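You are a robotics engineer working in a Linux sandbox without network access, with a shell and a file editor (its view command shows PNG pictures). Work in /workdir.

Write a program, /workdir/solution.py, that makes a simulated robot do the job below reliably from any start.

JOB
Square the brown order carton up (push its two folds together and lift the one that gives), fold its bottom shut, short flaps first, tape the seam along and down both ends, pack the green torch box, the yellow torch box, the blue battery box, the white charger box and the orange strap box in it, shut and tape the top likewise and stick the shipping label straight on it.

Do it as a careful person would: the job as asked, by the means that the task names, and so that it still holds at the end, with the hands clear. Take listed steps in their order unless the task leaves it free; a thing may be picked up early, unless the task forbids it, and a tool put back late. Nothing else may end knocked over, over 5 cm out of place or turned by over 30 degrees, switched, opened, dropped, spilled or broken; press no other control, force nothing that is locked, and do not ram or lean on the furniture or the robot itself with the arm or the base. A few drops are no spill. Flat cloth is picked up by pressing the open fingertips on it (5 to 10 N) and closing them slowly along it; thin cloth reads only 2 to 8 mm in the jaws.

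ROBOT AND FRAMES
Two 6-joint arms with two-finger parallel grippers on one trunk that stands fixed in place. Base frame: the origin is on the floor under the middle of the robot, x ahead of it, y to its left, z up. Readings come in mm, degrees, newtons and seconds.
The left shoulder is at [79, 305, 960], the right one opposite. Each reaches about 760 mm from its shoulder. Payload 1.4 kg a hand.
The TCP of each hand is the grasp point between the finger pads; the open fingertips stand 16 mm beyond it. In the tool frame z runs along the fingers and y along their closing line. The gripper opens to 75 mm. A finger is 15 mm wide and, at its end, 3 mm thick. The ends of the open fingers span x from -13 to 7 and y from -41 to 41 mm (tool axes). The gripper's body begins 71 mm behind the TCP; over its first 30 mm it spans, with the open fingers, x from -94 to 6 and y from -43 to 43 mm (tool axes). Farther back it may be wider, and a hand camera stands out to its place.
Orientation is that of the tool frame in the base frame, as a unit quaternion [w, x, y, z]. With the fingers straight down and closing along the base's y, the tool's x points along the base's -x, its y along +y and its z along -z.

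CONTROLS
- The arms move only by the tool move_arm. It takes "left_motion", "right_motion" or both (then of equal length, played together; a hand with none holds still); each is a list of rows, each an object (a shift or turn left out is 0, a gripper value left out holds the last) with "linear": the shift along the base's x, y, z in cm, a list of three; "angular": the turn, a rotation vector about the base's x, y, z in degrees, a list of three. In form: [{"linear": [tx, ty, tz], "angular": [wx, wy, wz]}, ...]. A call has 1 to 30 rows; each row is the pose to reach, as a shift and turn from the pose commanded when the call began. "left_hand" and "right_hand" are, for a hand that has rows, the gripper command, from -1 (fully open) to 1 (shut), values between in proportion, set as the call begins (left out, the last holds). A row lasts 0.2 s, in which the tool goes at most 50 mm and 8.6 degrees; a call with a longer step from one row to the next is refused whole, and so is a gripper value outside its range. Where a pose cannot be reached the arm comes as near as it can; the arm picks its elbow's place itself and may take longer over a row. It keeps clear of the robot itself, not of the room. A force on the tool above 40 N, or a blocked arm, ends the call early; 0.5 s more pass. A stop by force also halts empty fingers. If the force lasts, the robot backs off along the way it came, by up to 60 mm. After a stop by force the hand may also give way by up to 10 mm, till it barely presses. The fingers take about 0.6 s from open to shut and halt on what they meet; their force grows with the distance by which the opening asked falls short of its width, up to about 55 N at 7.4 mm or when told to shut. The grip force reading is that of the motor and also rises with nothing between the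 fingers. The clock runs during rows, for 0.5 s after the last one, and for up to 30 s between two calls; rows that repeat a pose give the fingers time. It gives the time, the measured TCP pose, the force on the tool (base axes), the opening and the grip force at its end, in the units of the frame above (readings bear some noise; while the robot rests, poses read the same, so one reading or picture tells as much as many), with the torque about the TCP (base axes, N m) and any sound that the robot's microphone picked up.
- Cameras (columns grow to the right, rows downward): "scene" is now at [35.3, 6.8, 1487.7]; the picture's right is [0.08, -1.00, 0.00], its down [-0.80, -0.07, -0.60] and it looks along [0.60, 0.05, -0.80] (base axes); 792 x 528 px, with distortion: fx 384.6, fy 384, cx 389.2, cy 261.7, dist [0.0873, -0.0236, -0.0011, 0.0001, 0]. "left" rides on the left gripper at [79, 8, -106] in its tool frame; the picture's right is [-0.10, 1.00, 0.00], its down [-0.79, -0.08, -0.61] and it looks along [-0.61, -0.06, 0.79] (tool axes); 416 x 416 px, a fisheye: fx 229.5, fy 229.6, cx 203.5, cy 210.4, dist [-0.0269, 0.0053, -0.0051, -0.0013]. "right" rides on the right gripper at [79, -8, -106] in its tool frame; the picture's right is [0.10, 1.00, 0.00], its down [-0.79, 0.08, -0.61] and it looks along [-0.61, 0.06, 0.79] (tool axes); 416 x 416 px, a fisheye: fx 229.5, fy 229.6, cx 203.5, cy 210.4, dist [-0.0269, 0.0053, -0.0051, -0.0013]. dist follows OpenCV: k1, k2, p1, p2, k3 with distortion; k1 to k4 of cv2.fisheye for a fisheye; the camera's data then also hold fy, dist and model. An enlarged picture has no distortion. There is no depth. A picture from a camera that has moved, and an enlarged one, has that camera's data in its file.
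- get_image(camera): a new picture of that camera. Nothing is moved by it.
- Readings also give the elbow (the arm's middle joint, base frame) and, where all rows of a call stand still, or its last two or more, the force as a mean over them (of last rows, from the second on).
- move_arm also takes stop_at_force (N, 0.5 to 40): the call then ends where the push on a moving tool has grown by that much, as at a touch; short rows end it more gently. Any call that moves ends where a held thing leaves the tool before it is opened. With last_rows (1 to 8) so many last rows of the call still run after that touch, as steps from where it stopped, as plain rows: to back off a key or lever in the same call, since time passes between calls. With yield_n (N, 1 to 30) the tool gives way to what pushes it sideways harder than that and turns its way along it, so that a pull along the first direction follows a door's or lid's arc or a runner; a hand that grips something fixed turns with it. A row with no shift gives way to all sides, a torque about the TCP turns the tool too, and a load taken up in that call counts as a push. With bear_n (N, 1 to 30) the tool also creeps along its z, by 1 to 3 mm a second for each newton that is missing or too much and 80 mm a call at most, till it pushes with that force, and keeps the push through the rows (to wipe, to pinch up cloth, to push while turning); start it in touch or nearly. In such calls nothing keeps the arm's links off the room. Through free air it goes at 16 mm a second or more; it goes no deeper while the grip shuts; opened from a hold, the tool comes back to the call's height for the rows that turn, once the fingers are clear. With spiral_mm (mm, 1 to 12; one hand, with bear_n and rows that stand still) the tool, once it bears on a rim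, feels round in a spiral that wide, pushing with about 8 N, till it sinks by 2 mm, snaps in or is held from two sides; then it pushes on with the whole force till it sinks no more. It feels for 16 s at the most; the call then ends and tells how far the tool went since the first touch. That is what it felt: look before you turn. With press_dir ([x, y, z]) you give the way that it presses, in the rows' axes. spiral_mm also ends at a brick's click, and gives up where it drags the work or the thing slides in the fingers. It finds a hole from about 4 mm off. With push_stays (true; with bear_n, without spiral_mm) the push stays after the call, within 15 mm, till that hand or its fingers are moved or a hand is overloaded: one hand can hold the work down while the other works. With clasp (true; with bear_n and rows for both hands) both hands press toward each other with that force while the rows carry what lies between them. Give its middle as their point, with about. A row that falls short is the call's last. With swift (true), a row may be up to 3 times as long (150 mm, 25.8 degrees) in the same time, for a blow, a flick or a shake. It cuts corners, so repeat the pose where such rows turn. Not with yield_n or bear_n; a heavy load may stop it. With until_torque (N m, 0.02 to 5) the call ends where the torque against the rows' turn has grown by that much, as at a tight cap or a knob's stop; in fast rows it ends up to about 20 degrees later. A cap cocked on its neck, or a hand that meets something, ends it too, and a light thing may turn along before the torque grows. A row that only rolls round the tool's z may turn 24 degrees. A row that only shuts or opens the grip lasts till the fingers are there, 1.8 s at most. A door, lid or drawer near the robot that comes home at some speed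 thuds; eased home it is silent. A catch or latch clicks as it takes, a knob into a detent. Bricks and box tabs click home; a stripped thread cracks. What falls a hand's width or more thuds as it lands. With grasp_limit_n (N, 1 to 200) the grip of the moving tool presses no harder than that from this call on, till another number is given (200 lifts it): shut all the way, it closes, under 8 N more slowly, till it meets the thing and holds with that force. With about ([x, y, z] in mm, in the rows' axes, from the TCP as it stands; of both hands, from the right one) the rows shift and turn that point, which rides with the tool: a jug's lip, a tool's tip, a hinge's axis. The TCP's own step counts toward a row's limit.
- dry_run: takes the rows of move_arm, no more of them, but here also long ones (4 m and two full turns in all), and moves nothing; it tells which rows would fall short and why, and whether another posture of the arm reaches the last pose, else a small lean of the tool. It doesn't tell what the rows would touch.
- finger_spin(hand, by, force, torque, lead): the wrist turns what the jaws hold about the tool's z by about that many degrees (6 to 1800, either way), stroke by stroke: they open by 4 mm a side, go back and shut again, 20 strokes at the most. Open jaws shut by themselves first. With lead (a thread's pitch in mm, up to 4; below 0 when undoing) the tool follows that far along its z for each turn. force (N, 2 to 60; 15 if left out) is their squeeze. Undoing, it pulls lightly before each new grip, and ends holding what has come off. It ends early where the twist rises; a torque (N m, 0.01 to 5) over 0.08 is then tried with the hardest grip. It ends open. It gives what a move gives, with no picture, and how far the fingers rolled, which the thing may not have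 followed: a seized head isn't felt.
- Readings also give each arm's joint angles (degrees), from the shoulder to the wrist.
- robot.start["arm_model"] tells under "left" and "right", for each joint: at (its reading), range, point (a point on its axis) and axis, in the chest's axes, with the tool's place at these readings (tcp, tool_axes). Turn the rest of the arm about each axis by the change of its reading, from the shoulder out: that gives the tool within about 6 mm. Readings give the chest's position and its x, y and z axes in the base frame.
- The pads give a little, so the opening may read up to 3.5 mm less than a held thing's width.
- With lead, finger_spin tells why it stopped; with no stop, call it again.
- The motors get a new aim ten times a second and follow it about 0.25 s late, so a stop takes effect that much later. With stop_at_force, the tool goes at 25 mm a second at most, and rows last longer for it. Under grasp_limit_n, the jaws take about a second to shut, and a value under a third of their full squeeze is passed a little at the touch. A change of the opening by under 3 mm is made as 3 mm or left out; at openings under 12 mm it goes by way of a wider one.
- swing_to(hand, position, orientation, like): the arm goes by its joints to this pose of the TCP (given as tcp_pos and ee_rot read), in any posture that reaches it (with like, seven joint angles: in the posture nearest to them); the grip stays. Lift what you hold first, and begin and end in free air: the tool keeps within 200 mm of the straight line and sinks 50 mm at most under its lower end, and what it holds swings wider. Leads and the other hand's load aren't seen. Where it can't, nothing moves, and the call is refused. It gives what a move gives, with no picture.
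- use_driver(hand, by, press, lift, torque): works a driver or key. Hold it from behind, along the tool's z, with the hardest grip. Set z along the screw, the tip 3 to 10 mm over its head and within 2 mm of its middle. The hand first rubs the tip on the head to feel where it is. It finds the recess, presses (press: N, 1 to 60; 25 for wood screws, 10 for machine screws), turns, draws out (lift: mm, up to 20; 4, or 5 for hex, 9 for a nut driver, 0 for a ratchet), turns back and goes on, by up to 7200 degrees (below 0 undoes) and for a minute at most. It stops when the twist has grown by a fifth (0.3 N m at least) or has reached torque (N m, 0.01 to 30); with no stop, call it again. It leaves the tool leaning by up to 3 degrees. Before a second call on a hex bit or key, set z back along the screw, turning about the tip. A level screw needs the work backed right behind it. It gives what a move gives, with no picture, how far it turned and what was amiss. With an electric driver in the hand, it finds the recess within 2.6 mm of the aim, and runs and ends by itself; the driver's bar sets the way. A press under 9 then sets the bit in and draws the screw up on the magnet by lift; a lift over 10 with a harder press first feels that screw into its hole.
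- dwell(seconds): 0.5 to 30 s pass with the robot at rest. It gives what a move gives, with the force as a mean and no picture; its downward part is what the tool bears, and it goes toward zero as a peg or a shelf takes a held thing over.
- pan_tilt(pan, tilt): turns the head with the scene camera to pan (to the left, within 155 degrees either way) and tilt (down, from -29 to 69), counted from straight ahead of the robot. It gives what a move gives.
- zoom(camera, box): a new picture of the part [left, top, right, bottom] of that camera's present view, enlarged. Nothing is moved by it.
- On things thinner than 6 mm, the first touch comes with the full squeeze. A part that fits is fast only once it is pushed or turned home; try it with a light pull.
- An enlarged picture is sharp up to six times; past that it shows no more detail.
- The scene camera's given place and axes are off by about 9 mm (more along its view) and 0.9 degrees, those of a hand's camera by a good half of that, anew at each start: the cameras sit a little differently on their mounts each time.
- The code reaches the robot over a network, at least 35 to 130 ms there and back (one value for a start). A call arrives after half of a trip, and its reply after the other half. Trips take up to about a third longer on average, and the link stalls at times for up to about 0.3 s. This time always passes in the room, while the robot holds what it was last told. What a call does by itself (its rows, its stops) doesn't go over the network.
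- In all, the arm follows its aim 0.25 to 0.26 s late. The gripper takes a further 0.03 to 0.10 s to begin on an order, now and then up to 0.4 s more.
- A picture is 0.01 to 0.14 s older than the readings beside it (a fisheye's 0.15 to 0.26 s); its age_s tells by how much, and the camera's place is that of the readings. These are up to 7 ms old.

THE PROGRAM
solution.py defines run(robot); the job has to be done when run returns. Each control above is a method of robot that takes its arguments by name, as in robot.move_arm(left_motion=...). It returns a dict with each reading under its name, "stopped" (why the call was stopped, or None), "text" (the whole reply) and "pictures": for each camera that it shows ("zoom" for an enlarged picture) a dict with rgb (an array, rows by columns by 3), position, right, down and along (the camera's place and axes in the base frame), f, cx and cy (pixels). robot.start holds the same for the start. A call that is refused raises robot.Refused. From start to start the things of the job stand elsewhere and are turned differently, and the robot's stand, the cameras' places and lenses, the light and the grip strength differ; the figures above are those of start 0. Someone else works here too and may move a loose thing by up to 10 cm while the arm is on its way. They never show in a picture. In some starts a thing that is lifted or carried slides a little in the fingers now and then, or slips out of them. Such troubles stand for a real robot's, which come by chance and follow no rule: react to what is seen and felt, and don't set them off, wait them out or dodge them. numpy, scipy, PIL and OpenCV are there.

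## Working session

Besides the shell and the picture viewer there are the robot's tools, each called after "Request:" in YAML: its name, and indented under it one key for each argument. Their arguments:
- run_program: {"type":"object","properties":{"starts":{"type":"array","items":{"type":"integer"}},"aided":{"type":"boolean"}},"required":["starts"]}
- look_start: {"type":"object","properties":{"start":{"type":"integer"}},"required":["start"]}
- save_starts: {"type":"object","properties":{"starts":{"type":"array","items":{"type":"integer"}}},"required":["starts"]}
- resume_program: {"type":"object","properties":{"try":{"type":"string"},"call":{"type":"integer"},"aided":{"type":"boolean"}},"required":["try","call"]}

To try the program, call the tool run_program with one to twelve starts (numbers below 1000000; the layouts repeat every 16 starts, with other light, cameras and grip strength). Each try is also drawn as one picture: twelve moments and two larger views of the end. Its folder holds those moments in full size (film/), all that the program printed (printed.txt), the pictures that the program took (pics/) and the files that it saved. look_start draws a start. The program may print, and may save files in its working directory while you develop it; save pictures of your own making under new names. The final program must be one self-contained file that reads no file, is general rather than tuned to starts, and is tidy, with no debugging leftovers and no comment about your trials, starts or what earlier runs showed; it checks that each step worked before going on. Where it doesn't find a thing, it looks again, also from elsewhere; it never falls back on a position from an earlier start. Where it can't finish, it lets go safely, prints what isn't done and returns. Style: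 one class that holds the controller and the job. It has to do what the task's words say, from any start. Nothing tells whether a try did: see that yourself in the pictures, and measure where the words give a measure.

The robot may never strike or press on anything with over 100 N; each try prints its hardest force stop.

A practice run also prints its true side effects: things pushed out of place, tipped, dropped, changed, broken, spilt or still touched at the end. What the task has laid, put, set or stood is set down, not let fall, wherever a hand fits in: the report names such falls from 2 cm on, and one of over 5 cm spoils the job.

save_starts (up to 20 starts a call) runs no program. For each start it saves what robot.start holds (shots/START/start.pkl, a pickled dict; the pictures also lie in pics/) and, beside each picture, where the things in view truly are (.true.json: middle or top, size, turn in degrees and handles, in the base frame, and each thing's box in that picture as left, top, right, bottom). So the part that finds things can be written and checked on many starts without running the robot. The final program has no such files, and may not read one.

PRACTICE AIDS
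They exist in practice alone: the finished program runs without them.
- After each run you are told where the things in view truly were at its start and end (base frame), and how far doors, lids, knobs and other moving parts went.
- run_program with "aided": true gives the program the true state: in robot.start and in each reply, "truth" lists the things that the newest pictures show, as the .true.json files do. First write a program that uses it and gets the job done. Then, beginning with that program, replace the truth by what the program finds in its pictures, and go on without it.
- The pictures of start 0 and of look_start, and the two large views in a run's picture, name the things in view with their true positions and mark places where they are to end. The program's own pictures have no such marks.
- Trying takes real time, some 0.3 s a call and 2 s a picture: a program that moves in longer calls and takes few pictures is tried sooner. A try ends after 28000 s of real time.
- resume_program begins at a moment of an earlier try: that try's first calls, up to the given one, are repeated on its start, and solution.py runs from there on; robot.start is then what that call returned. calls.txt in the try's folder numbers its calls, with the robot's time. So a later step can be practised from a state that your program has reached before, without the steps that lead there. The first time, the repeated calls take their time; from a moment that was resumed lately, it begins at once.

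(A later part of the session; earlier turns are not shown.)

```bash
cd /workdir && cat src/c_sight.py
```

```text
    # ------------------------------------------------------------ seeing

    def unhidden(self, view):
        """Per pixel: 0 where an arm or what it holds is in the way, else 1."""
        clear = np.ones(view['rgb'].shape[:2], np.float32)
        for hand in HANDS:
            beads = self.beads(hand, solve(hand, self.tool(hand))[0], self.width(hand))
            depths = (beads[:, :3] - view['position']) @ view['along']
            beads, depths = beads[depths > 60], depths[depths > 60]
            for pixel, radius in zip(project(view, beads[:, :3]), view['f'] * (1.15 * beads[:, 3] + 11) / depths):
                cv2.circle(clear, tuple(int(value) for value in pixel.clip(-9000, 9000)), int(radius), 0, -1)
        return clear

    def overview(self):
        """The head's whole view, with its colours worked out and what lies beyond the table masked."""
        view = remounted(self.call('get_image', camera='scene')['pictures']['scene'], self.mount)
        if self.tint is None:
            self.tint = table_tint(view)
        values, unhidden = chroma(view), self.unhidden(view)
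        light = table_light(values, self.tint, unhidden)
        self.head = dict(view, size=view['rgb'].shape[1::-1], rgb=None, lights=np.dstack([values[..., 2], light]))
        tiles = corners(solid(pose(), (x, y, TABLE), (130, 200, 0)) for x in range(215, 1020, 130) for y in range(-700, 701, 200))
        return dict(view, tones=tones(values, self.tint, light), unhidden=unhidden * (outline(view, tiles) > 0), print=3)

    def close_up(self, point, radius):
        """An enlarged view from the head of what lies within radius of a point, matched to the overview's exposure."""
        size = np.array(self.head['size'])
        half = radius * self.head['f'] / np.dot(point - self.head['position'], self.head['along'])
        half = np.clip(half, size[1] / 12, size[1] / 2) * size / size[1]
        middle = np.clip(project(self.head, point), half, size - half)
        left, top, right, bottom = box = [int(value) for value in (*(middle - half), *(middle + half))]
        view = halved(remounted(self.call('zoom', camera='scene', box=box)['pictures']['zoom'], self.mount))
        values, unhidden = chroma(view), self.unhidden(view)
        before, light = np.moveaxis(cv2.resize(self.head['lights'][top:bottom, left:right], unhidden.shape[::-1]), -1, 0)
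        exposure = np.median((values[..., 2] - before)[unhidden >= unhidden.max()])
        strokes = 3 if view['f'] < 600 else 5  # pixels across printed strokes
        return dict(view, tones=tones(values, self.tint, light + exposure), unhidden=unhidden, print=strokes)

    def calibrate(self):
        views = []
        for pan, tilt in ((-45, 66), (-30, 35), (30, 35), (45, 66), (0, 68), (0, 53)):
            self.call('pan_tilt', pan=pan, tilt=tilt)
            views.append(self.call('get_image', camera='scene')['pictures']['scene'])
        self.mount = mounting_error(views)

    def search(self, view, scores, model, height, yaws, joined=5):
        """The places (x, y, yaw) at which a model fits patches of its colour, the best first."""
        def cover(place):
            return covered(view, scores, model(*place))

        def fit(place):
            return agreement(view, scores, model(*place))

        def centred(point, yaw):
            moments = cv2.moments(outline(view, sum(model(*point[:2], yaw)[::2], [])) * view['unhidden'])
            middle = on_plane(view, vec(moments['m10'], moments['m01']) / (moments['m00'] + 1), height)
            return vec(*(2 * point - middle)[:2], yaw)

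        points = patches(view, scores[0], height, joined)
        behind, beside, _ = apply(inverse(self.poses['card']), points).T
        groups = [sorted((centred(point, yaw) for yaw in yaws), key=cover)[-4:] for point in points[(behind < 0) | (abs(beside) > 260)]]
        found = [max((fitted(view, scores, model, trial, (12, 12, 8), rounds=1) for trial in group), key=cover)
                 for group in sorted(groups, key=lambda group: fit(group[-1]))[-5:]]
        return sorted((place for place in found if fit(place) > 0), key=fit, reverse=True)

    def locate(self, name, scoring, model, height, radius, yaws, guess=None, joined=5, good=0.6, around=None):
        """A thing's place (x, y, yaw) and a view of it. It is sought at guess, around a point, all over, then with the head turned."""
        def guesses():
            if guess is not None:
                yield guess
            for point in (guess, around):
                if point is not None:
                    view = self.close_up(vec(*point[:2], height), radius + 170)
                    yield from self.search(view, scoring(view), model, height, yaws, joined)[:2]
            for pan in (0, 30, -30):
                if pan:
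                    self.call('pan_tilt', pan=pan, tilt=50)
                view = self.overview()
                if pan:
                    self.call('pan_tilt', pan=0, tilt=53)
                    self.overview()
                yield from self.search(view, scoring(view), model, height, yaws, joined)[:3]

        for trial in guesses():
            near = self.close_up(vec(*trial[:2], height), radius)
            scores = scoring(near)
            if trial is guess and in_sight(near, model(*guess)) < 0.25 and covered(near, scores[:1], model(*guess)) > -20:
                return guess, near
            turns = (0, 180) if len(scores) > 1 else (0,)
            place = max((fitted(near, scores, model, trial + (0, 0, turn), (8, 8, 4)) for turn in turns),
                        key=lambda place: covered(near, scores, model(*place)))
            if agreement(near, scores, model(*place)) > good:
                return place, near
        raise RuntimeError(f'the {name} is not to be seen')

    def known_place(self, name):
        return vec(*self.poses[name][:2, 3], heading(self.poses[name])) if name in self.poses else None

    def body(self, place=None, shear=None):
        """Frame at the middle of the carton's walls, with z toward its upper (or near) end."""
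        place = self.place if place is None else place
        if self.lying:
            rise = CARD + WIDTH / 2 * np.sin(np.radians(self.shear if shear is None else shear))
            return level(*place, TABLE + rise) @ pose(R=rot(Y, -90))
        return level(*place, TABLE + DEPTH / 2 + (FLAP if self.lower == OPEN else CARD / 2))

    def carton_at(self, place=None, shear=None, upper=None):
        return carton_solids(self.body(place, shear), self.shear if shear is None else shear,
                             self.upper if upper is None else upper, self.lower)

    def set_carton(self, place=None, **state):
        self.place = self.place if place is None else np.array(place, float)
        vars(self).update(state)
        self.solids['carton'] = self.carton_at()

    def see_carton(self):
        """The carton's place, and the angle between its walls as long as that can change."""
        def model(x, y, yaw, shear=self.shear):
            return [corners(self.carton_at((x, y, yaw), shear))]

        def scoring(view):
            flaps = corners([solid(self.rim(), (15, 0, 55), (WIDTH + 50, LENGTH + 50, 110))]) if self.upper == HALF_SHUT else []
            goods = corners([solid(self.rim(), (0, 0, -35), (WIDTH, LENGTH - 40, 0))]) if self.packed and self.upper != SHUT else []
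            score = likeness(view, 'brown') * (outline(view, flaps) == 0)
            return [np.where(outline(view, goods) > 0, score.clip(0), score)]

        (x, y, yaw), view = self.locate('carton', scoring, model, self.body((0, 0, 0))[2, 3], 260, range(-45, 46, 15), self.place)
        place = vec(x, y, wrap(yaw, 180))
        if self.shear > 45 and self.upper == self.lower == OPEN:
            *place, self.shear = fitted(view, scoring(view), model, vec(*place, self.shear), (5, 5, 2, 4))
        self.set_carton(place)
        return view

    def see_tube(self):
        """The lying carton's place and the angle between its walls."""
        view = self.close_up(vec(*self.place[:2], TABLE + 70), 290)
        scores = [likeness(view, 'brown')]

        def model(x, y, yaw, shear):
            return [corners(self.carton_at((x, y, yaw), np.clip(shear, 2, 135)))]

        x, y, _ = next(iter(patches(view, scores[0], TABLE + 70, 5)), (*self.place[:2], 0))
        found = [fitted(view, scores, model, vec(x, y, self.place[2], shear), (12, 12, 5, 12)) for shear in (5, 50, 90)]
        best = max(found, key=lambda parameters: agreement(view, scores, model(*parameters)))
        self.set_carton(best[:3], shear=float(np.clip(best[3], 2, 135)))
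        if agreement(view, scores, model(*best)) < 0.6:
            self.see_carton()

    def see_gun(self):
        place, _ = self.locate('tape gun', coloured('red'), lambda *place: [gun_red_parts(level(*place, GUN_HEIGHT))], GUN_HEIGHT + 20,
                            190, range(0, 360, 15), self.known_place('gun'), joined=25)
        self.set_gun(level(*place, GUN_HEIGHT))

    def set_gun(self, G):
        self.poses['gun'], self.solids['gun'] = G, gun_solids(G)

    def see_label(self):
        def model(*place):
            return [corners([solid(level(*place, LABEL_HEIGHT), (0, 0, 0), (*LABEL_SIZE, 0))])]

        (x, y, yaw), _ = self.locate('label', coloured('white'), model, LABEL_HEIGHT, 110, range(-45, 46, 15), self.known_place('label'))
        label = self.poses['label'] = level(x, y, wrap(yaw, 180), LABEL_HEIGHT)
        self.solids['feeder'] = [solid(label, (26, 0, -38), (114, 116, 76)), solid(label, (0, 0, 0), (*LABEL_SIZE, 2))]

    def resting(self, colour, x, y, yaw):
        """The pose of a box at a place on its board, or beside it."""
        outside = max((max(np.abs(apply(inverse(T), (x, y, 0))[:2]) - half[:2]) for T, half in self.solids.get('order board', [])), default=-99)
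        return level(x, y, yaw, np.interp(outside, (-10, 20), (BOARD_TOP, TABLE)) + GOODS[colour][2] / 2)

    def box_model(self, colour):
        return lambda *place: box_layers(self.resting(colour, *place), np.array(GOODS[colour]), self.head['position'])

    def see_box(self, colour):
        length, _, height = GOODS[colour]
        others = [self.poses[name][:3, 3] for name in GOODS if name in self.solids]
        place, view = self.locate(colour + ' box', lambda view: box_scores(view, colour), self.box_model(colour), BOARD_TOP + height / 2,
                                  length / 2 + 50, range(0, 360, 20), self.known_place(colour), good=0.45, around=others[-1] if others else None)
        self.set_box(colour, self.resting(colour, *place))
        return view

    def box_has_moved(self, colour, before):
        """Whether a box, of which the hand may now hide a part, fits its known place worse than in an earlier view."""
        layers = self.box_model(colour)(*self.known_place(colour))
        now = self.close_up(self.poses[colour][:3, 3], GOODS[colour][0] / 2 + 50)
        fits = [agreement(view, [score * now['unhidden'] for score in box_scores(view, colour)], layers) for view in (before, now)]
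        return fits[1] < fits[0] - 0.25

    def set_box(self, colour, B):
        self.poses[colour], self.solids[colour] = B, [solid(B, (0, 0, 0), GOODS[colour])]

    def see_card(self):
        def model(*place):
            return [corners([sign_solid(level(*place))])]

        view = self.overview()
        white = [cv2.morphologyEx(likeness(view, 'white'), cv2.MORPH_CLOSE, np.ones((25, 25))) * view['unhidden']]
        trial = max((vec(x, y, 0) for x in range(500, 900, 40) for y in range(-200, 350, 50)), key=lambda place: covered(view, white, model(*place)))
        self.poses['card'] = level(*fitted(view, white, model, trial, (20, 20, 4)))
        self.solids['card'] = [sign_solid(self.poses['card'])]

    def see_scale(self):
        """Correct the head camera's place along its view by the known size of the flat carton."""
        def model(x, y, yaw, nearer):
            return [[part - nearer * view['along'] * (0, 0, 1) for part in corners(self.carton_at((x, y, yaw)))]]

        view = self.see_carton()
        nearer = fitted(view, [likeness(view, 'brown')], model, vec(*self.place, -OUTLINE_GAIN), (3, 3, 1, 8))[3]
        self.mount[2] += np.clip(nearer + OUTLINE_GAIN, -20, 20)
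        self.overview()
        self.see_carton()

    def see_boards(self):
        """The two boards, each of which lies under some of the things."""
        goods = np.mean([self.poses[colour][:2, 3] for colour in GOODS], 0)
        tools = (self.poses['label'][:2, 3] + 2 * self.poses['gun'][:2, 3]) / 3
        for name, size, middle, yaw in (('order board', (210, 320, 8), goods, heading(self.poses['green'])),
                                        ('tools board', (340, 270, 8), tools, heading(self.poses['label']))):
            def model(*place, size=size):
                return [corners([solid(level(*place), (0, 0, 4), size)])]

            near = self.close_up(vec(*middle, TABLE), 260)
            self.poses[name] = level(*fitted(near, [likeness(near, 'slate')], model, vec(*middle, yaw), (25, 25, 4)))
            self.solids[name] = [solid(self.poses[name], (0, 0, 4), size)]

    def survey(self):
        self.travel(PARKED, PARKED, grip={'left': 0, 'right': 0})
        self.calibrate()
        self.see_card()
        self.see_scale()
        self.see_gun()
        self.poses['gun home'] = self.poses['gun']
        self.see_label()
        for colour in GOODS:
            self.see_box(colour)
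        self.see_boards()
```

```bash
cd /workdir && cat src/d_carton.py src/e_tape.py src/z_end.py; cat dev/build.py; ls dev runs/084_start9 runs/084_start9/pics | head -100
```

```text
    # ------------------------------------------------------------ squaring the carton

    def lane(self):
        """The range of y between the two boards."""
        right, left = (np.vstack(corners(self.solids[name]))[:, 1] for name in ('tools board', 'order board'))
        return right.max(), left.min()

    def at_folds(self, base, shear, force, leans, lift=0.0, apart=0.0):
        """Both hands squeezing the folds of the lying carton. base is the middle of the wall it lies on."""
        R = base[:3, :3]
        left_tip = apply(base, (0, LENGTH / 2 + 4 + apart, lift))
        fold = apply(base, vec(0, -LENGTH / 2 - 2 - apart, 4) + rot(X, -shear) @ (0, -WIDTH, 0))
        squeeze = force * unit(apply(base, (0, LENGTH / 2, 4)) - fold)
        ahead = np.interp(np.hypot(fold[0] - 60, fold[1] + 300) + 0.5 * (fold[2] - TABLE), (480, 610), (20, 44))
        left, right = (R @ rot(X, -lean) @ rot(Y, -tilt) @ DOWN for lean, tilt in zip(leans, (20, ahead)))
        overlap = np.interp(shear, (2, 8, 22, 45), (3, 9, 9, 13))
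        planted = -Z * min(force, 2.5) * (lift == 0)
        return {'left': loaded('left', at_tip(left_tip, left, x=6), (planted - squeeze * (1, 1, 0.3), left_tip)),
                'right': loaded('right', pose(fold + right @ (-2, -5, overlap - 16), right), (squeeze + 0.6 * Z * (shear > 3), fold))}

    def base_frame(self):
        return level(*self.place) @ pose((0, WIDTH / 2 * np.cos(np.radians(self.shear)), 0))

    def reach_for(self, goals, see, grip):
        """Travel to the poses that goals() gives, and look again there, until the carton is where they expect it."""
        for _ in range(4):
            before = self.place
            self.travel(**goals(), grip=grip)
            see()
            if np.linalg.norm((self.place - before) * (1, 1, 2.5)) < 15:
                return
        raise RuntimeError('the carton does not stay put')

    def pop(self):
        """Push the folds of the flat carton together, lifting the right one, until it gives. Returns the table's felt heights."""
        def start(height):
            pair = self.at_folds(self.base_frame(), 2, 0, (6, -4), apart=12)
            return {hand: shifted(pair[hand], Z * height) for hand in HANDS}

        self.reach_for(lambda: start(70), self.see_carton, grip={'left': 0, 'right': 0})
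        base = self.base_frame()
        felt = self.feel_down(start(0))

        def squeeze(*stages):
            pairs = [self.at_folds(base, *stage) for stage in stages]
            self.go_both([{hand: shifted(pair[hand], felt[hand]) for hand in HANDS} for pair in pairs], step=8, rest=2)
            return np.linalg.norm(apply(self.tool('left'), (0, 0, 16)) - apply(self.tool('right'), (0, 0, 10)))

        squeeze((2, 0, (6, -4), 2, 12), (2, 3, (8, -6), 2), (2, 8, (8, -6)))
        flat = squeeze((8, 8, (8, -8)), (22, 8, (8, 0)), (22, 8, (8, 18)))
        for force in (19, 23, 26):
            squeeze((22, 10, (8, 18)), (22, force, (8, 18)), (22, force, (8, 18)))
            if squeeze((24, 9, (8, 18)), (42, 6, (8, 14))) < flat - 12:
                return felt
        squeeze((22, 4, (8, 0)), (3, 4, (8, -6)), (3, 0, (8, -6), 4, 10))
        self.go_both([start(70)])
        raise RuntimeError('the carton did not open')

    def square_up(self):
        """Open the carton and fold it past square for a while, so that it springs back to square."""
        self.see_tube()
        if self.shear > 85:
            return
        if self.shear < 15:
            self.set_carton(shear=2.0)
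            felt = self.pop()
            shear = 45.0
        else:
            felt, shear = dict.fromkeys(HANDS, 0 * Z), self.shear
        base = self.base_frame()

        def held(base, shear, force, lift=12.0, apart=0.0):
            leans = np.interp(shear, (45, 78, 100, 125), (8, 26, 46, 60)), np.interp(shear, (55, 125), (12, 20))
            pair = self.at_folds(base, shear, force, leans, lift, apart)
            return {hand: shifted(pair[hand], felt[hand]) for hand in HANDS}

        if self.shear >= 15:
            self.travel(**{hand: shifted(T, 30 * Z) for hand, T in held(base, self.shear, 0, apart=25).items()}, grip={'left': 0, 'right': 0})
            self.go_both([held(base, self.shear, 0, apart=15)], step=12)
        right, left = self.lane()
        goal = level(410, max(right + 145, left - 330), 0)
        self.go_both([held(blend(base, goal, share), shear + (78 - shear) * share, 4.5) for share in np.linspace(0, 1, 5)]
                     + [held(goal, shear, 4) for shear in (90, 102, 115, 127)], step=10, rest=2)
        self.call('dwell', seconds=10)
        self.go_both([held(goal, shear, 0) for shear in (110, 95, 82)] + [held(goal, 78, 0, lift=70, apart=45)], step=15)
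        self.set_carton((*goal[:2, 3], 0), shear=90.0)
        self.see_tube()
        if self.shear < 85:
            raise RuntimeError('the carton is not square')

    # ------------------------------------------------------------ moving the carton

    def clasped(self, middle, yaw, pitch, force, apart=0.0):
        """Both hands pressing the outer face of an open finger on the carton's end walls."""
        W, pair = pose(middle, rot(Z, yaw) @ rot(Y, pitch)), {}
        for hand, side in SIDE.items():
            tip = vec(0, side * (LENGTH / 2 + 2 + apart), 0)
            R = frame(rot(Z, -25 * side) @ X, -Z)
            T = W @ at_tip(tip, R, x=1, y=-side * (FULL_OPENING / 2 + 3))
            pair[hand] = loaded(hand, T, (0.6 * Z * (force > 0) - side * force * W[:3, 1], apply(W, tip)))
        return pair

    def balance_point(self):
        return apply(self.body(), Z * 15 * ((self.lower != OPEN) - (self.upper != OPEN)))

    def clasp_way(self, goal, turn, pitch, heavy=False):
        """Arguments of clasped along the way that takes the carton to goal, turning it forward by a right angle or not at all."""
        start, force = self.balance_point(), 10 if heavy else 6
        end = vec(*goal[:2], start[2])
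        top = start[2] + (0 if heavy else 12)
        if turn:
            reaches = [DEPTH / 2 + (FLAP if flaps == OPEN else 2) for flaps in (self.upper, self.lower)]
            offset = (start - self.body()[:3, 3]) @ self.body()[:3, 2]
            top = TABLE + 14 + np.hypot(reaches[1] + offset, WIDTH / 2 + CARD)
            end[2] = TABLE + (reaches[1] + offset if self.lying else WIDTH / 2 + CARD)
        yaw = self.place[2]
        way = [(start + 15 * Z, yaw, pitch, 0, 28), (start, yaw, pitch, 0, 8), (start, yaw, pitch, force)]
        way += [(vec(*start[:2], max(top, start[2])), yaw, pitch, force)]
        way += [(vec(*(start + (end - start) * min(1, share * 2))[:2], max(top, start[2])), yaw + (goal[2] - yaw) * min(1, share * 2),
                 pitch + 90 * turn * share, force) for share in np.linspace(0, 1, 7)[1:]]
        pitch += 90 * turn
        return way + [(end - 2 * Z, goal[2], pitch, force), (end - 2 * Z, goal[2], pitch, 0, 6), (end + 10 * Z, goal[2], pitch, 0, 28)]

    def best_clasp(self, goals, turn, heavy=False):
        """The roomiest way to one of the goals: its room, the goal and the hands' pitch."""
        obstacles, options = self.obstacles('carton'), []
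        for goal, pitch in itertools.product(goals, (15, 20, 25, 30, 35) if turn else (30, 45, 60, 75, 90)):
            pairs = [self.clasped(*stage) for stage in self.clasp_way(goal, turn, pitch, heavy)]
            room = min(self.room(hand, np.array([pair[hand] for pair in pairs]), obstacles, FULL_OPENING).min() for hand in HANDS)
            options.append((min(room, 35) - 0.05 * abs(pitch - (25 if turn else 55)), goal, pitch))
        return max(options, key=lambda option: option[0])

    def carry_carton(self, goals, turn=False, heavy=False):
        plan = {}

        def approach():
            room, plan['goal'], plan['pitch'] = self.best_clasp(goals, turn, heavy)
            if room < -4:
                raise RuntimeError('the hands have no room to take the carton')
            return self.clasped(*self.clasp_way(plan['goal'], turn, plan['pitch'], heavy)[0])

        self.reach_for(approach, self.see_carton, grip=dict.fromkeys(HANDS, FULL_OPENING))
        pairs = [self.clasped(*stage) for stage in self.clasp_way(plan['goal'], turn, plan['pitch'], heavy)]
        self.go_both(pairs[1:3], step=9, rest=2)
        self.go_both(pairs[3:-2], step=12, turn=5, rest=2)
        self.go_both(pairs[-2:], step=9, grip=dict.fromkeys(HANDS, FULL_OPENING))
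        if turn:
            if not self.lying:
                self.upper, self.lower = self.lower, self.upper
            self.lying = not self.lying
        self.set_carton(plan['goal'])
        self.see_carton()

    def slide_carton(self, goal, heavy=False, slack=12):
        """Bring the carton to a place, unless it is there already."""
        for _ in range(3):
            if np.linalg.norm((self.place - goal) * (1, 1, 3)) < slack:
                return
            self.carry_carton([goal], heavy=heavy)
            slack = max(slack, 25)

    def turn_carton(self, prefer_y=0.0):
        """Tip the carton forward, away from the robot, by a right angle."""
        right, left = self.lane()
        middle = (right + left) / 2
        goals = [(x, y, 0) for x in (385, 400) for y in {np.clip(prefer_y, right + 150, left - 150), middle}]
        if self.best_clasp(goals, True)[0] < 10:
            self.slide_carton((420, middle, 0))
        self.carry_carton(goals, turn=True)

    # ------------------------------------------------------------ the tape gun

    def holding(self, G, *pushes):
        """The right hand's command that has the gun at G, bearing its weight and pushing as given."""
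        return loaded('right', G @ self.gun_grip, (GUN_WEIGHT * Z, apply(G, GUN_CENTROID)), *pushes)

    def take_gun(self, slant=None):
        grip = handle_grip(slant)
        for _ in range(4):
            self.see_gun()
            G = self.poses['gun']
            self.travel(right=shifted(G @ grip, 85 * Z), grip={'right': 60})
            self.see_gun()
            if rows_between(G, self.poses['gun'], 9, 5) > 1:
                continue
            if self.descend('right', G @ grip, 40 * Z) < 9:
                self.grip('right', 0, rest=5)
                if 17 < self.width('right') < 29:
                    self.gun_grip = inverse(G) @ self.tool('right')
                    self.load['right'] = placed(inverse(self.gun_grip), GUN_BEADS)
                    del self.solids['gun']
                    self.go(right=self.holding(shifted(G, 70 * Z)), step=15)
                    return
            self.grip('right', 60)
            self.go(right=shifted(G @ grip, 85 * Z))
            self.park('right')
        raise RuntimeError('the tape gun could not be taken')

    def lay_gun(self, G):
        self.travel(right=self.holding(shifted(G, 60 * Z)), step=28)
        self.go(right=[self.holding(shifted(G, 12 * Z)), shifted(G @ self.gun_grip, -2 * Z)], step=10, rest=3)
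        self.load['right'] = None
        self.grip('right', 60)
        self.set_gun(G)
        self.go(right=shifted(self.aim['right'], 85 * Z))

    def ready_place(self):
        """Where the gun lies crosswise on its board, so that the hand can take it either way round."""
        def merit(G):
            raised = shifted(G, 70 * Z)
            holds = [handle_grip(slant) for slant in (None, HIGH_SLANT, LOW_SLANT)]
            grips = [shifted(G @ hold, height * Z) for hold in holds for height in (0, 85)]
            grips += [loaded('right', raised @ hold, (GUN_WEIGHT * Z, raised[:3, 3])) for hold in holds]
            apart = gap_to_solids(placed(shifted(G, 30 * Z), GUN_BEADS), self.solids['feeder'])
            return min(self.room('right', np.array(grips), self.solids['feeder'], 60).min(), 1.5 * apart)

        places = [self.poses['tools board'] @ level(x, y, yaw, GUN_HEIGHT - TABLE)
                  for y, yaw, x in itertools.product((-60, -45, -30, -75), (-90, -100, -80, -110, -70), (-85, -100, -70))]
        return max(places, key=lambda G: min(merit(G), 25))

    def lay_gun_ready(self):
        self.take_gun()
        self.lay_gun(self.ready_place())
        self.park('right')
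        self.see_gun()

    # ------------------------------------------------------------ taping

    def rolling(self, top, y, z, attitude, force=(0, 0)):
        """The right hand's command that has the roller at (y, z) in the seam's plane, pushing along y and z."""
        G = top @ gun_on_seam(y, z, *attitude)
        return self.holding(G, (top[:3, :3] @ vec(0, *force), apply(G, ROLLER)))

    def plan_far_end(self, top):
        """The gun's attitude for the left end wall, and a pose in which the left hand pins the carton meanwhile."""
        obstacles, middle = self.obstacles('carton'), vec(60, 13, -4, -45, 5, 37, -5, 25)
        spread = vec(4, 5, 3, 18, 30, 12, 20, 35)

        def pin(x, y, tilt, azimuth, roll):
            return at_tip(apply(top, (x, y, 0)), rot(Z, azimuth) @ rot(Y, -tilt) @ rot(Z, roll) @ DOWN)

        def cost(change):
            values = middle + spread * change
            stages = ((110, 12, (0, -5)), (150, 10, (0, 0)), (150, -22, (0, 0)), (142, -22, (-5, 0)), (142, -60, (-5, 0)))
            right, right_margin = solve('right', np.array([self.rolling(top, y, z, values[:3], force) for y, z, force in stages]))
            T = pin(*values[3:])
            left, left_margin = solve('left', np.array([shifted(T, 30 * Z), loaded('left', T, (-8 * Z, T[:3, 3]))]))
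            right, left = self.beads('right', right), self.beads('left', left, 0)
            rooms = [gap_to_beads(right, left.reshape(-1, 4)).min() - 10, 4 * right_margin.min(), 4 * left_margin.min(),
                     2 * gap_to_solids(right[:, UPPER_BEADS:], obstacles).min(),
                     3 * gap_to_solids(right[:, UPPER_BEADS:-len(GUN_BEADS)], [solid(top, (0, 0, -100), (WIDTH, LENGTH, 200))]).min(),
                     3 * (left[0, :, 2] - left[0, :, 3] - top[2, 3] - 15)[np.linalg.norm(left[0, :, :2] - top[:2, 3], axis=1) < 170].min()]
            return (np.clip(40 - np.array(rooms), 0, None) ** 2).sum() + 12 * change @ change

        best = minimize(cost, np.zeros(8), method='Nelder-Mead',
                        options=dict(initial_simplex=np.vstack([np.zeros(8), np.eye(8)]), maxfev=350)).x
        values = middle + spread * best
        return values[:3], pin(*values[3:])

    def rips(self, action):
        """How many lengths of tape were heard to come off the roll during an action."""
        self.sounds = []
        action()
        return self.sounds.count('rip')

    def tape_seam(self):
        """Up the right end, along the seam and down the left end. It begins with the left hand holding the flaps."""
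        self.take_gun(HIGH_SLANT if self.lower == OPEN else LOW_SLANT)
        self.see_carton()
        top = shifted(self.rim(), CARD / 2 * Z)
        attitude, pin = self.plan_far_end(top)
        end = LENGTH / 2 + CARD + ROLLER_RADIUS

        def roll(*stages, step=8):
            self.go(right=[self.rolling(top, *stage) for stage in stages], step=step, turn=4, rest=2)

        upright = (-10, 0, 0 if self.lower == OPEN else 5)
        self.travel(right=self.rolling(top, -end - 50, -50, upright), step=28)
        self.sounds = []
        roll((-end, -53, upright), (-end, -53, upright, (6, 0)))
        roll((-end, -23, upright, (6, 0)), (-end, -3, upright, (6, 0)), (-137, 7, upright, (4, -1)), (-127, 12, upright, (3, -2)))
        roll((-115, 12, (-8, 0, 0), (2, -4)), (-90, 12, (-5, 0, 0), (2, -6)), (-50, 12, (0, 0, 0), (2, -7)), (25, 12, (0, 0, 0), (0, -7)))

        T = self.tool('left')
        self.go(left=[T, shifted(T, (0, 10, 25)), shifted(T, (0, 60, 55))], step=14, grip={'left': 46})
        self.travel(left=ALOFT, grip={'left': 0})
        roll((70, 12, 0.35 * attitude, (0, -6)), (110, 12, attitude, (0, -5)))
        self.travel(left=shifted(pin, 30 * Z))
        self.go(left=[pin, loaded('left', pin, (-8 * Z, pin[:3, 3]))], step=8, rest=2)
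        roll((138, 12, attitude, (0, -4)), (150, 10, attitude, (0, -1)), (152, -5, attitude), (148, -22, attitude))
        roll((142, -22, attitude, (-5, 0)))
        roll((142, -62, attitude, (-5, 0)))
        roll((end + 15, -55, attitude))
        self.go(left=[pin, shifted(pin, 30 * Z)], step=12, grip={'left': 6})
        self.travel(left=ALOFT)
        roll((end + 25, -20, attitude), (end + 25, 35, attitude), (end - 40, 55, 0.6 * attitude), (0, 40, 0.1 * attitude), step=20)
        self.lay_gun(self.poses['gun'])
        self.park()

    def close_end(self):
        self.slide_carton(self.work_place(), heavy=self.lower != OPEN)
        self.fold_flaps()
        self.tape_seam()

    def steps(self):
        return [('find the things', self.survey),
                ('lay the tape gun ready', self.lay_gun_ready),
                ('square the carton up', self.square_up),
                ('stand it bottom up', self.turn_carton),
                ('bring it within reach', lambda: self.slide_carton(self.work_place())),
                ('fold the bottom shut', self.fold_flaps),
                ('tape the bottom', self.tape_seam),
                ('tip it over', self.turn_carton),
                ('stand it upright', lambda: self.turn_carton(70)),
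                ('pack the boxes', self.pack),
                ('bring it within reach', lambda: self.slide_carton(self.work_place(), heavy=True)),
                ('fold the top shut', self.fold_flaps),
                ('tape the top', self.tape_seam)]

    def work(self):
        for name, step in self.steps():
            step()


def run(robot):
    CartonPacker(robot).work()
import sys,glob,base64,os
# usage: build.py [final] | [exp=dev/x.py] [from=run:call] [until=step]
def source(): return ''.join(open(f).read() for f in sorted(glob.glob('/workdir/src/*.py')))
if __name__=='__main__':
    a=dict(x.split('=') if '=' in x else (x,1) for x in sys.argv[1:]); s=source()
    if 'final' not in a:
        st=None
        if 'from' in a:
            r,c=a['from'].split(':'); st=base64.b64encode(open(glob.glob('/workdir/runs/%s*/state_%s.pkl'%(r,c))[0],'rb').read()).decode()
        s=s[:s.index('def run(robot)')]+'STATE=%r\nUNTIL=%r\nBEGIN=%r\nVERBOSE=%r\nKEEP=%r\nPEEK=%r\n'%(st,a.get('until'),a.get('begin'),int(a.get('v',0)),'keep' in a,a.get('peek'))+open('/workdir/dev/harness.py').read()
        if 'exp' in a: s+='\n'+open(a['exp']).read()
    compile(s,'solution','exec'); open('/workdir/solution.py','w').write(s)
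dev:
all.py
build.py
cards.json
common.py
ctl.py
e1.py
e10.py
e11.py
e12.py
e13.py
e14.py
e15.py
e16.py
e17.py
e18.py
e19.py
e2.py
e20.py
e21.py
e22.py
e23.py
e24.py
e25.py
e26.py
e27.py
e28.py
e29.py
e2b.py
e2c.py
e3.py
e30.py
e31.py
e32.py
e33.py
e34.py
e35.py
e36.py
e3b.py
e4.py
e40.py
e41.py
e5.py
e6.py
e7.py
e7b.py
e8.py
e9.py
e9b.py
e9c.py
ed.py
geo.py
harness.py
kin.py
layouts.py
mk.py
off.py
sheet.py
util.py

runs/084_start9:
calls.txt
film
film.png
log.txt
pics
printed.txt
solution.py
state_323.pkl
state_324.pkl
state_325.pkl
state_326.pkl
state_327.pkl
state_328.pkl
state_329.pkl
state_330.pkl
state_331.pkl
state_332.pkl
state_333.pkl
state_334.pkl
state_335.pkl
state_336.pkl
state_337.pkl
state_338.pkl
state_339.pkl
state_340.pkl
state_341.pkl
state_342.pkl
state_343.pkl
state_344.pkl
state_345.pkl
state_346.pkl
state_347.pkl
state_348.pkl
state_349.pkl
state_350.pkl
state_351.pkl
state_352.pkl
state_353.pkl
state_354.pkl
```

```bash
cd /workdir && cat dev/harness.py; cat dev/sheet.py; ls runs/084_start9/pics runs/084_start9/film
```

```text
import pickle, base64, time, traceback, sys
np.set_printoptions(precision=1, suppress=True, linewidth=220)
class Dev(CartonPacker):
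    def __init__(s, robot):
        super().__init__(robot); s.calls=0; s.truth={}; s.done=0; s.log=open('log.txt','w')
        if STATE: vars(s).update(pickle.loads(base64.b64decode(STATE)))
        else: s.note(robot.start)
        if isinstance(s.tint,dict): s.tint=s.tint['scene']; s.fresh=True
    def say(s,*a,loud=False):
        print('#%d'%s.calls,*a,file=s.log,flush=True)
        if loud or VERBOSE: print('#%d'%s.calls,*a)
    def save(s):
        d={k:v for k,v in vars(s).items() if k not in('robot','log')}; d['reading']={k:v for k,v in s.reading.items() if k not in('pictures','truth','arm_model','text')}
        pickle.dump(d,open('state_%d.pkl'%s.calls,'wb'))
    def note(s,r):
        for t in r.get('truth') or []: s.truth[t['name'].replace('brown order ','')]=dict(t,call=s.calls)
    def where(s):
        f=sys._getframe(2); names=[]
        while f:
            if f.f_code.co_name not in('call','play','go','go_both','wrapped','work','run','<module>','<lambda>') and f.f_globals is globals(): names.append('%s:%d'%(f.f_code.co_name,f.f_lineno))
            f=f.f_back
        return '<'.join(names[:2])
    def call(s,control,**k):
        s.save(); s.calls+=1; r=super().call(control,**k); s.note(r)
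        extra=[l for l in r['text'].split('\n') if not l.startswith(('clock','left_','right_','chest','head','stops so far','left joints','right joints')) and control=='move_arm']
        if extra: s.say('!',s.where(),extra,loud='heard' not in extra[0])
        if control in('zoom','get_image'): print('#%d'%s.calls,control,s.where(),s.brief(),file=s.log,flush=True)
        return r
    def brief(s):
        t={n:v for n,v in s.truth.items() if v['call']==s.calls}; c=t.get('carton')
        return (c and (c['centre'],c['yaw'],c['tilt'])), ' '.join('%s %g'%(''.join(w[0] if w!='back' else 'k' for w in n.split()[1:]),v['now']) for n,v in sorted(t.items()) if 'now' in v)
    def play(s,rows,grip=None,**k):
        w=s.where(); super().play(rows,grip,**k)
        for h in rows: print('#%d'%s.calls,w,h[0],'p',s.tool(h)[:3,3],'lag',s.lag(h),'F',np.array(s.reading[h+'_ft_force']),'w',s.width(h),'q',solve(h,s.tool(h))[0].round().astype(int),file=s.log,flush=True)
        if any(w.startswith(k+':') for k in (PEEK or '').split(',') if k): s.peek(w)
    def peek(s,tag):
        # practice only: one more picture, to log the truth
        if not PEEK: return
        P=s.body()[:3,3]+Z*60; s.close_up(P,330); t=s.truth; g=t.get('red tape gun'); o=[]
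        if s.load['right'] is not None and g and g['call']==s.calls and s.gun_grip is not None:
            G=s.tool('right')@inverse(s.gun_grip); o=['gun err',G[:3,3]-g['centre'],'roller',apply(inverse(s.rim()),apply(G,ROLLER)),g['yaw'],g['tilt']]
        s.say('peek',tag,s.brief(),*o,s.sounds.count('rip'),s.box_truth())
    def box_truth(s):
        b=s.true_body(); o=[]
        for k in GOODS:
            t=[v for n,v in s.truth.items() if n.startswith(k) and 'size' in v]
            if t and t[0]['call']==s.calls:
                p=np.array(t[0]['centre'])
                if s.load['left'] is not None and np.linalg.norm(p-s.tool('left')[:3,3])<70: o.append('%s HELD %s'%(k[0],apply(inverse(s.tool('left')),p)))
                if b and np.abs(p-b[0])[:2].max()<125: o.append('%s %s y%d t%d'%(k[0],p-b[0]*(1,1,0),wrap(t[0]['yaw']-b[1]-90,180),t[0]['tilt']))
        return ' '.join(o)
    def true_body(s):
        t=s.truth; w=[t.get('carton %s wall'%n) for n in('left','right')]
        if all(w) and all(x['call']==s.calls for x in w):
            d=np.subtract(w[0]['centre'],w[1]['centre']); return np.mean([x['centre'] for x in w],0),np.degrees(np.arctan2(-d[0],d[1])),w[0]['now']
        c=t.get('carton')
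        if c and c['call']==s.calls and not s.lying and s.shear>88:
            yaw=wrap(c['yaw']+90,180); u=rot(Z,yaw)@X; p=np.array(c['centre']); return p-u*91.5*np.sign(u@(p-s.body()[:3,3])),yaw,0
    def compare(s,name,args):
        key={'see_gun':('gun','red tape gun'),'see_label':('label','shipping label'),'see_box':(args and args[0],)*2}.get(name)
        if key:
            t=[v for n,v in s.truth.items() if n.startswith(key[1]) and 'size' in v]; P=s.poses[key[0]]
            if t: s.say(name,key[0],P[:3,3],'err',P[:3,3]-t[0]['centre'],'%.1f'%wrap(heading(P)-t[0]['yaw'],90),loud=t[0]['call']==s.calls and np.linalg.norm(P[:3,3]-t[0]['centre'])>5)
        elif name in('see_carton','see_tube'):
            b=s.true_body(); s.say(name,s.place,'%.1f'%s.shear,b and ('err',s.body()[:3,3]-b[0],round(float(wrap(s.place[2]-b[1],180)),1),b[2]))
        elif name=='see_boards':
            t=s.truth.get('order board'); P=s.poses['order board']; B=s.poses['tools board']
            s.say('order',t and (P[:2,3]-t['centre'][:2],round(wrap(heading(P)-t['yaw'],180),1)),'tools',B[:2,3],round(heading(B),1),'label in board',apply(inverse(B),s.poses['label'][:3,3]),'card','card' in s.solids and s.solids['card'][0][0][:3,3])
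    def steps(s):
        all_=super().steps()
        def wrap_step(i,name,step):
            def go():
                s.done=i; s.say('STEP',i,name,'t=%.0f'%s.reading['clock']); step(); s.done=i+1; s.save()
            return name,go
        first=int(BEGIN) if BEGIN else s.done
        return [wrap_step(i,*x) for i,x in enumerate(all_) if first<=i<(int(UNTIL) if UNTIL else 99)]
def _moved(s,k,v):
    r=CartonPacker.box_has_moved(s,k,v); s.say('moved?',k,r,loud=r); return r
Dev.box_has_moved=_moved
def _hook(name):
    def wrapped(s,*a,**k):
        r=getattr(CartonPacker,name)(s,*a,**k); s.compare(name,a); return r
    setattr(Dev,name,wrapped)
for _n in dir(CartonPacker):
    if _n.startswith('see_'): _hook(_n)
def main(c): c.work()
def run(robot):
    c=Dev(robot)
    try:
        if vars(c).pop('fresh',0): c.overview()
        main(c)
    except Exception as e: c.say('FAILED',repr(e),'<'.join('%s:%d'%(f.name,f.lineno) for f in traceback.extract_tb(e.__traceback__)[:-7:-1]),loud=True)
    c.save(); c.say('END step %d t=%.0f cpu=%.0f'%(c.done,c.reading['clock'],time.process_time()),loud=True)
    if not KEEP: robot.get_image(camera='scene'); robot.pan_tilt(pan=150,tilt=-29)
import sys,glob,cv2,numpy as np
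# usage: sheet.py run [cols] [width] [ids...]
run=sorted(glob.glob('/workdir/runs/%s*'%sys.argv[1]))[-1] if sys.argv[1]!='last' else sorted(glob.glob('/workdir/runs/*'))[-1]
cols=int(sys.argv[2]) if len(sys.argv)>2 else 3; W=int(sys.argv[3]) if len(sys.argv)>3 else 500
fs=sorted(glob.glob(run+'/pics/*.png'),key=lambda f:int(f.split('/')[-1].split('_')[0]))
num=lambda f:int(f.split('/')[-1].split('_')[0])
if len(sys.argv)>4:
    keep=[]
    for a in sys.argv[4:]:
        if '-' in a: lo,hi=map(int,a.split('-')); keep+=[f for f in fs if lo<=num(f)<=hi]
        else: keep+=[f for f in fs if num(f)==int(a)]
    fs=keep
else: fs=[f for f in fs if num(f)>0]
H=W*2//3; ims=[]
for f in fs:
    im=cv2.imread(f); s=min(W/im.shape[1],H/im.shape[0]); im=cv2.resize(im,None,fx=s,fy=s,interpolation=cv2.INTER_AREA)
    c=np.zeros((H,W,3),np.uint8); c[:im.shape[0],:im.shape[1]]=im[:H,:W]
    cv2.putText(c,f.split('/')[-1][:-4],(3,14),0,0.5,(0,255,255),1); ims.append(c)
while len(ims)%cols: ims.append(np.zeros((H,W,3),np.uint8))
cv2.imwrite('/workdir/tmp/s.png',np.vstack([np.hstack(ims[i:i+cols]) for i in range(0,len(ims),cols)]))
print(run,len(fs))
runs/084_start9/film:
00_357s.png
01_378s.png
02_419s.png
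03_442s.png
04_496s.png
05_522s.png
06_579s.png
07_611s.png
08_635s.png
09_636s.png
10_641s.png
11_642s.png

runs/084_start9/pics:
376_zoom.json
376_zoom.png
381_zoom.json
381_zoom.png
384_zoom.json
384_zoom.png
386_zoom.json
386_zoom.png
388_zoom.json
388_zoom.png
390_zoom.json
390_zoom.png
391_zoom.json
391_zoom.png
392_zoom.json
392_zoom.png
393_zoom.json
393_zoom.png
394_zoom.json
394_zoom.png
395_scene.json
395_scene.png
396_zoom.json
396_zoom.png
398_scene.json
398_scene.png
400_scene.json
400_scene.png
401_zoom.json
401_zoom.png
402_zoom.json
402_zoom.png
404_scene.json
404_scene.png
406_scene.json
406_scene.png
407_zoom.json
407_zoom.png
```

View /workdir/runs/084_start9/film.png

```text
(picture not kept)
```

```bash
cd /workdir && python3 dev/sheet.py 084 2 760 384 386 388 390; grep -vE "zoom|get_image" runs/076_start9/log.txt | grep -E "fold_flaps|see_carton|STEP" | tail -32 | cut -c1-260
```

```text
/workdir/runs/084_start9 4
#49 STEP 2 square the carton up t=56
#53 see_carton [405.2  35.5   2.6] 2.0 None
#70 STEP 3 stand it bottom up t=112
#73 see_carton [412.3 -48.5   2.7] 94.8 ('err', array([ 2.8, -0. , -0.3]), 0.2, 94.4)
#77 see_carton [421.6  35.3   0.3] 88.2 ('err', array([ 2.6, -0.7, -0.5]), -0.2, 88.6)
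#80 see_carton [421.6  35.1   0.2] 88.2 ('err', array([ 2.6, -0.9, -0.5]), -0.3, 88.6)
#85 see_carton [382.5  -3.4   2.2] 86.9 ('err', array([ 4. , -0.9, -0.8]), 0.2, 86.9)
#85 STEP 4 bring it within reach t=149
#88 see_carton [382.6  -3.1   2. ] 87.1 ('err', array([ 4.1, -0.6, -0.8]), -0.1, 86.9)
#92 see_carton [427.4  -2.2   3. ] 86.6 ('err', array([ 3.9, -0.7, -0.8]), 0.0, 86.6)
#92 STEP 5 fold the bottom shut t=163
#95 see_carton [427.5  -2.1   3.1] 86.6 ('err', array([ 4. , -0.6, -0.8]), 0.2, 86.6)
#96 fold_flaps:1129<main:1388 l p [333.4  91.7 908. ] lag [-0.8  0.5 -1.5] F [-0.8  0.6  1.1] w 48.0 q [ 15   1 145 -15  30 -29]
#96 fold_flaps:1129<main:1388 r p [458.3 -94.2 931.6] lag [-14.9   1.7 -17.7] F [ 1.4 -2.4  4.2] w 0.0 q [ 18  25  90  43  53 -55]
#97 peek fold_flaps:1129<main:1388 (([346.0, -54.0, 880.0], -93.0, 89), 'kw 45 fbf -4.3 lbf 3.1 ltf 0 lw 135 rbf 7.8 rtf -0.6 rw 135') 0
#98 fold_flaps:1132<main:1388 l p [370.4  88.5 924.9] lag [ 17.1   1.5 -14. ] F [-6.9  4.9  3.4] w 48.0 q [  8  22 121  11  26  45]
#99 peek fold_flaps:1132<main:1388 (([361.0, -42.0, 879.0], -105.0, 90), 'kbf -1.5 kw 45 fbf -6.3 lbf 3.2 lw 135 rbf 10.4 rtf -0.5 rw 135') 0
#100 see_carton [448.3 -66.6 -15.1] 86.6 ('err', array([  7.8, -68.6,  -0.8]), -0.2, 135.0)
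#101 fold_flaps:1138<main:1388 r p [ 540.7 -181.8 1000.5] lag [ 0.8 -0.3  2.2] F [-2.4 -0.5  0.8] w 0.0 q [  0  24  88  26  35 -43]
#102 peek fold_flaps:1138<main:1388 (([360.0, -37.0, 879.0], -111.0, 90), 'kbf -1.3 kw 45.8 fbf -0.9 ftf -1.2 lbf 3 ltf -1.1 lw 134.2 rbf 1.4') 0
#103 fold_flaps:1139<main:1388 r p [ 416.2 -154.9  900.4] lag [-0.  -0.4 -2.5] F [ 0.4 -0.3  0.2] w 0.0 q [ 13  20 101  46  57 -53]
#104 peek fold_flaps:1139<main:1388 (([360.0, -37.0, 879.0], -111.0, 90), 'kbf -1.3 kw 45.7 fbf -0.9 lbf 3 lw 134.3 rbf 1.4 rtf -0.5 rw 134.3') 0
#105 fold_flaps:1140<main:1388 l p [348.3  84.1 957.2] lag [ 0.5 -1.3  2.2] F [ 0.4 -0.1 -0.4] w 57.1 q [ 14  -3 140 -11  27 -26]
#106 peek fold_flaps:1140<main:1388 (([360.0, 35.0, 880.0], -116.0, 91), 'kbf -1.2 fbf 0.8 ftf -1.1 lbf 2.7 lw 111.7 rbf 1.3 rtf -0.5 rw 111.7') 0
#122 FAILED RuntimeError('the carton is not to be seen') locate:781<see_carton:812<wrapped:1384<fold_flaps:1142<go:1378<work:1310
```

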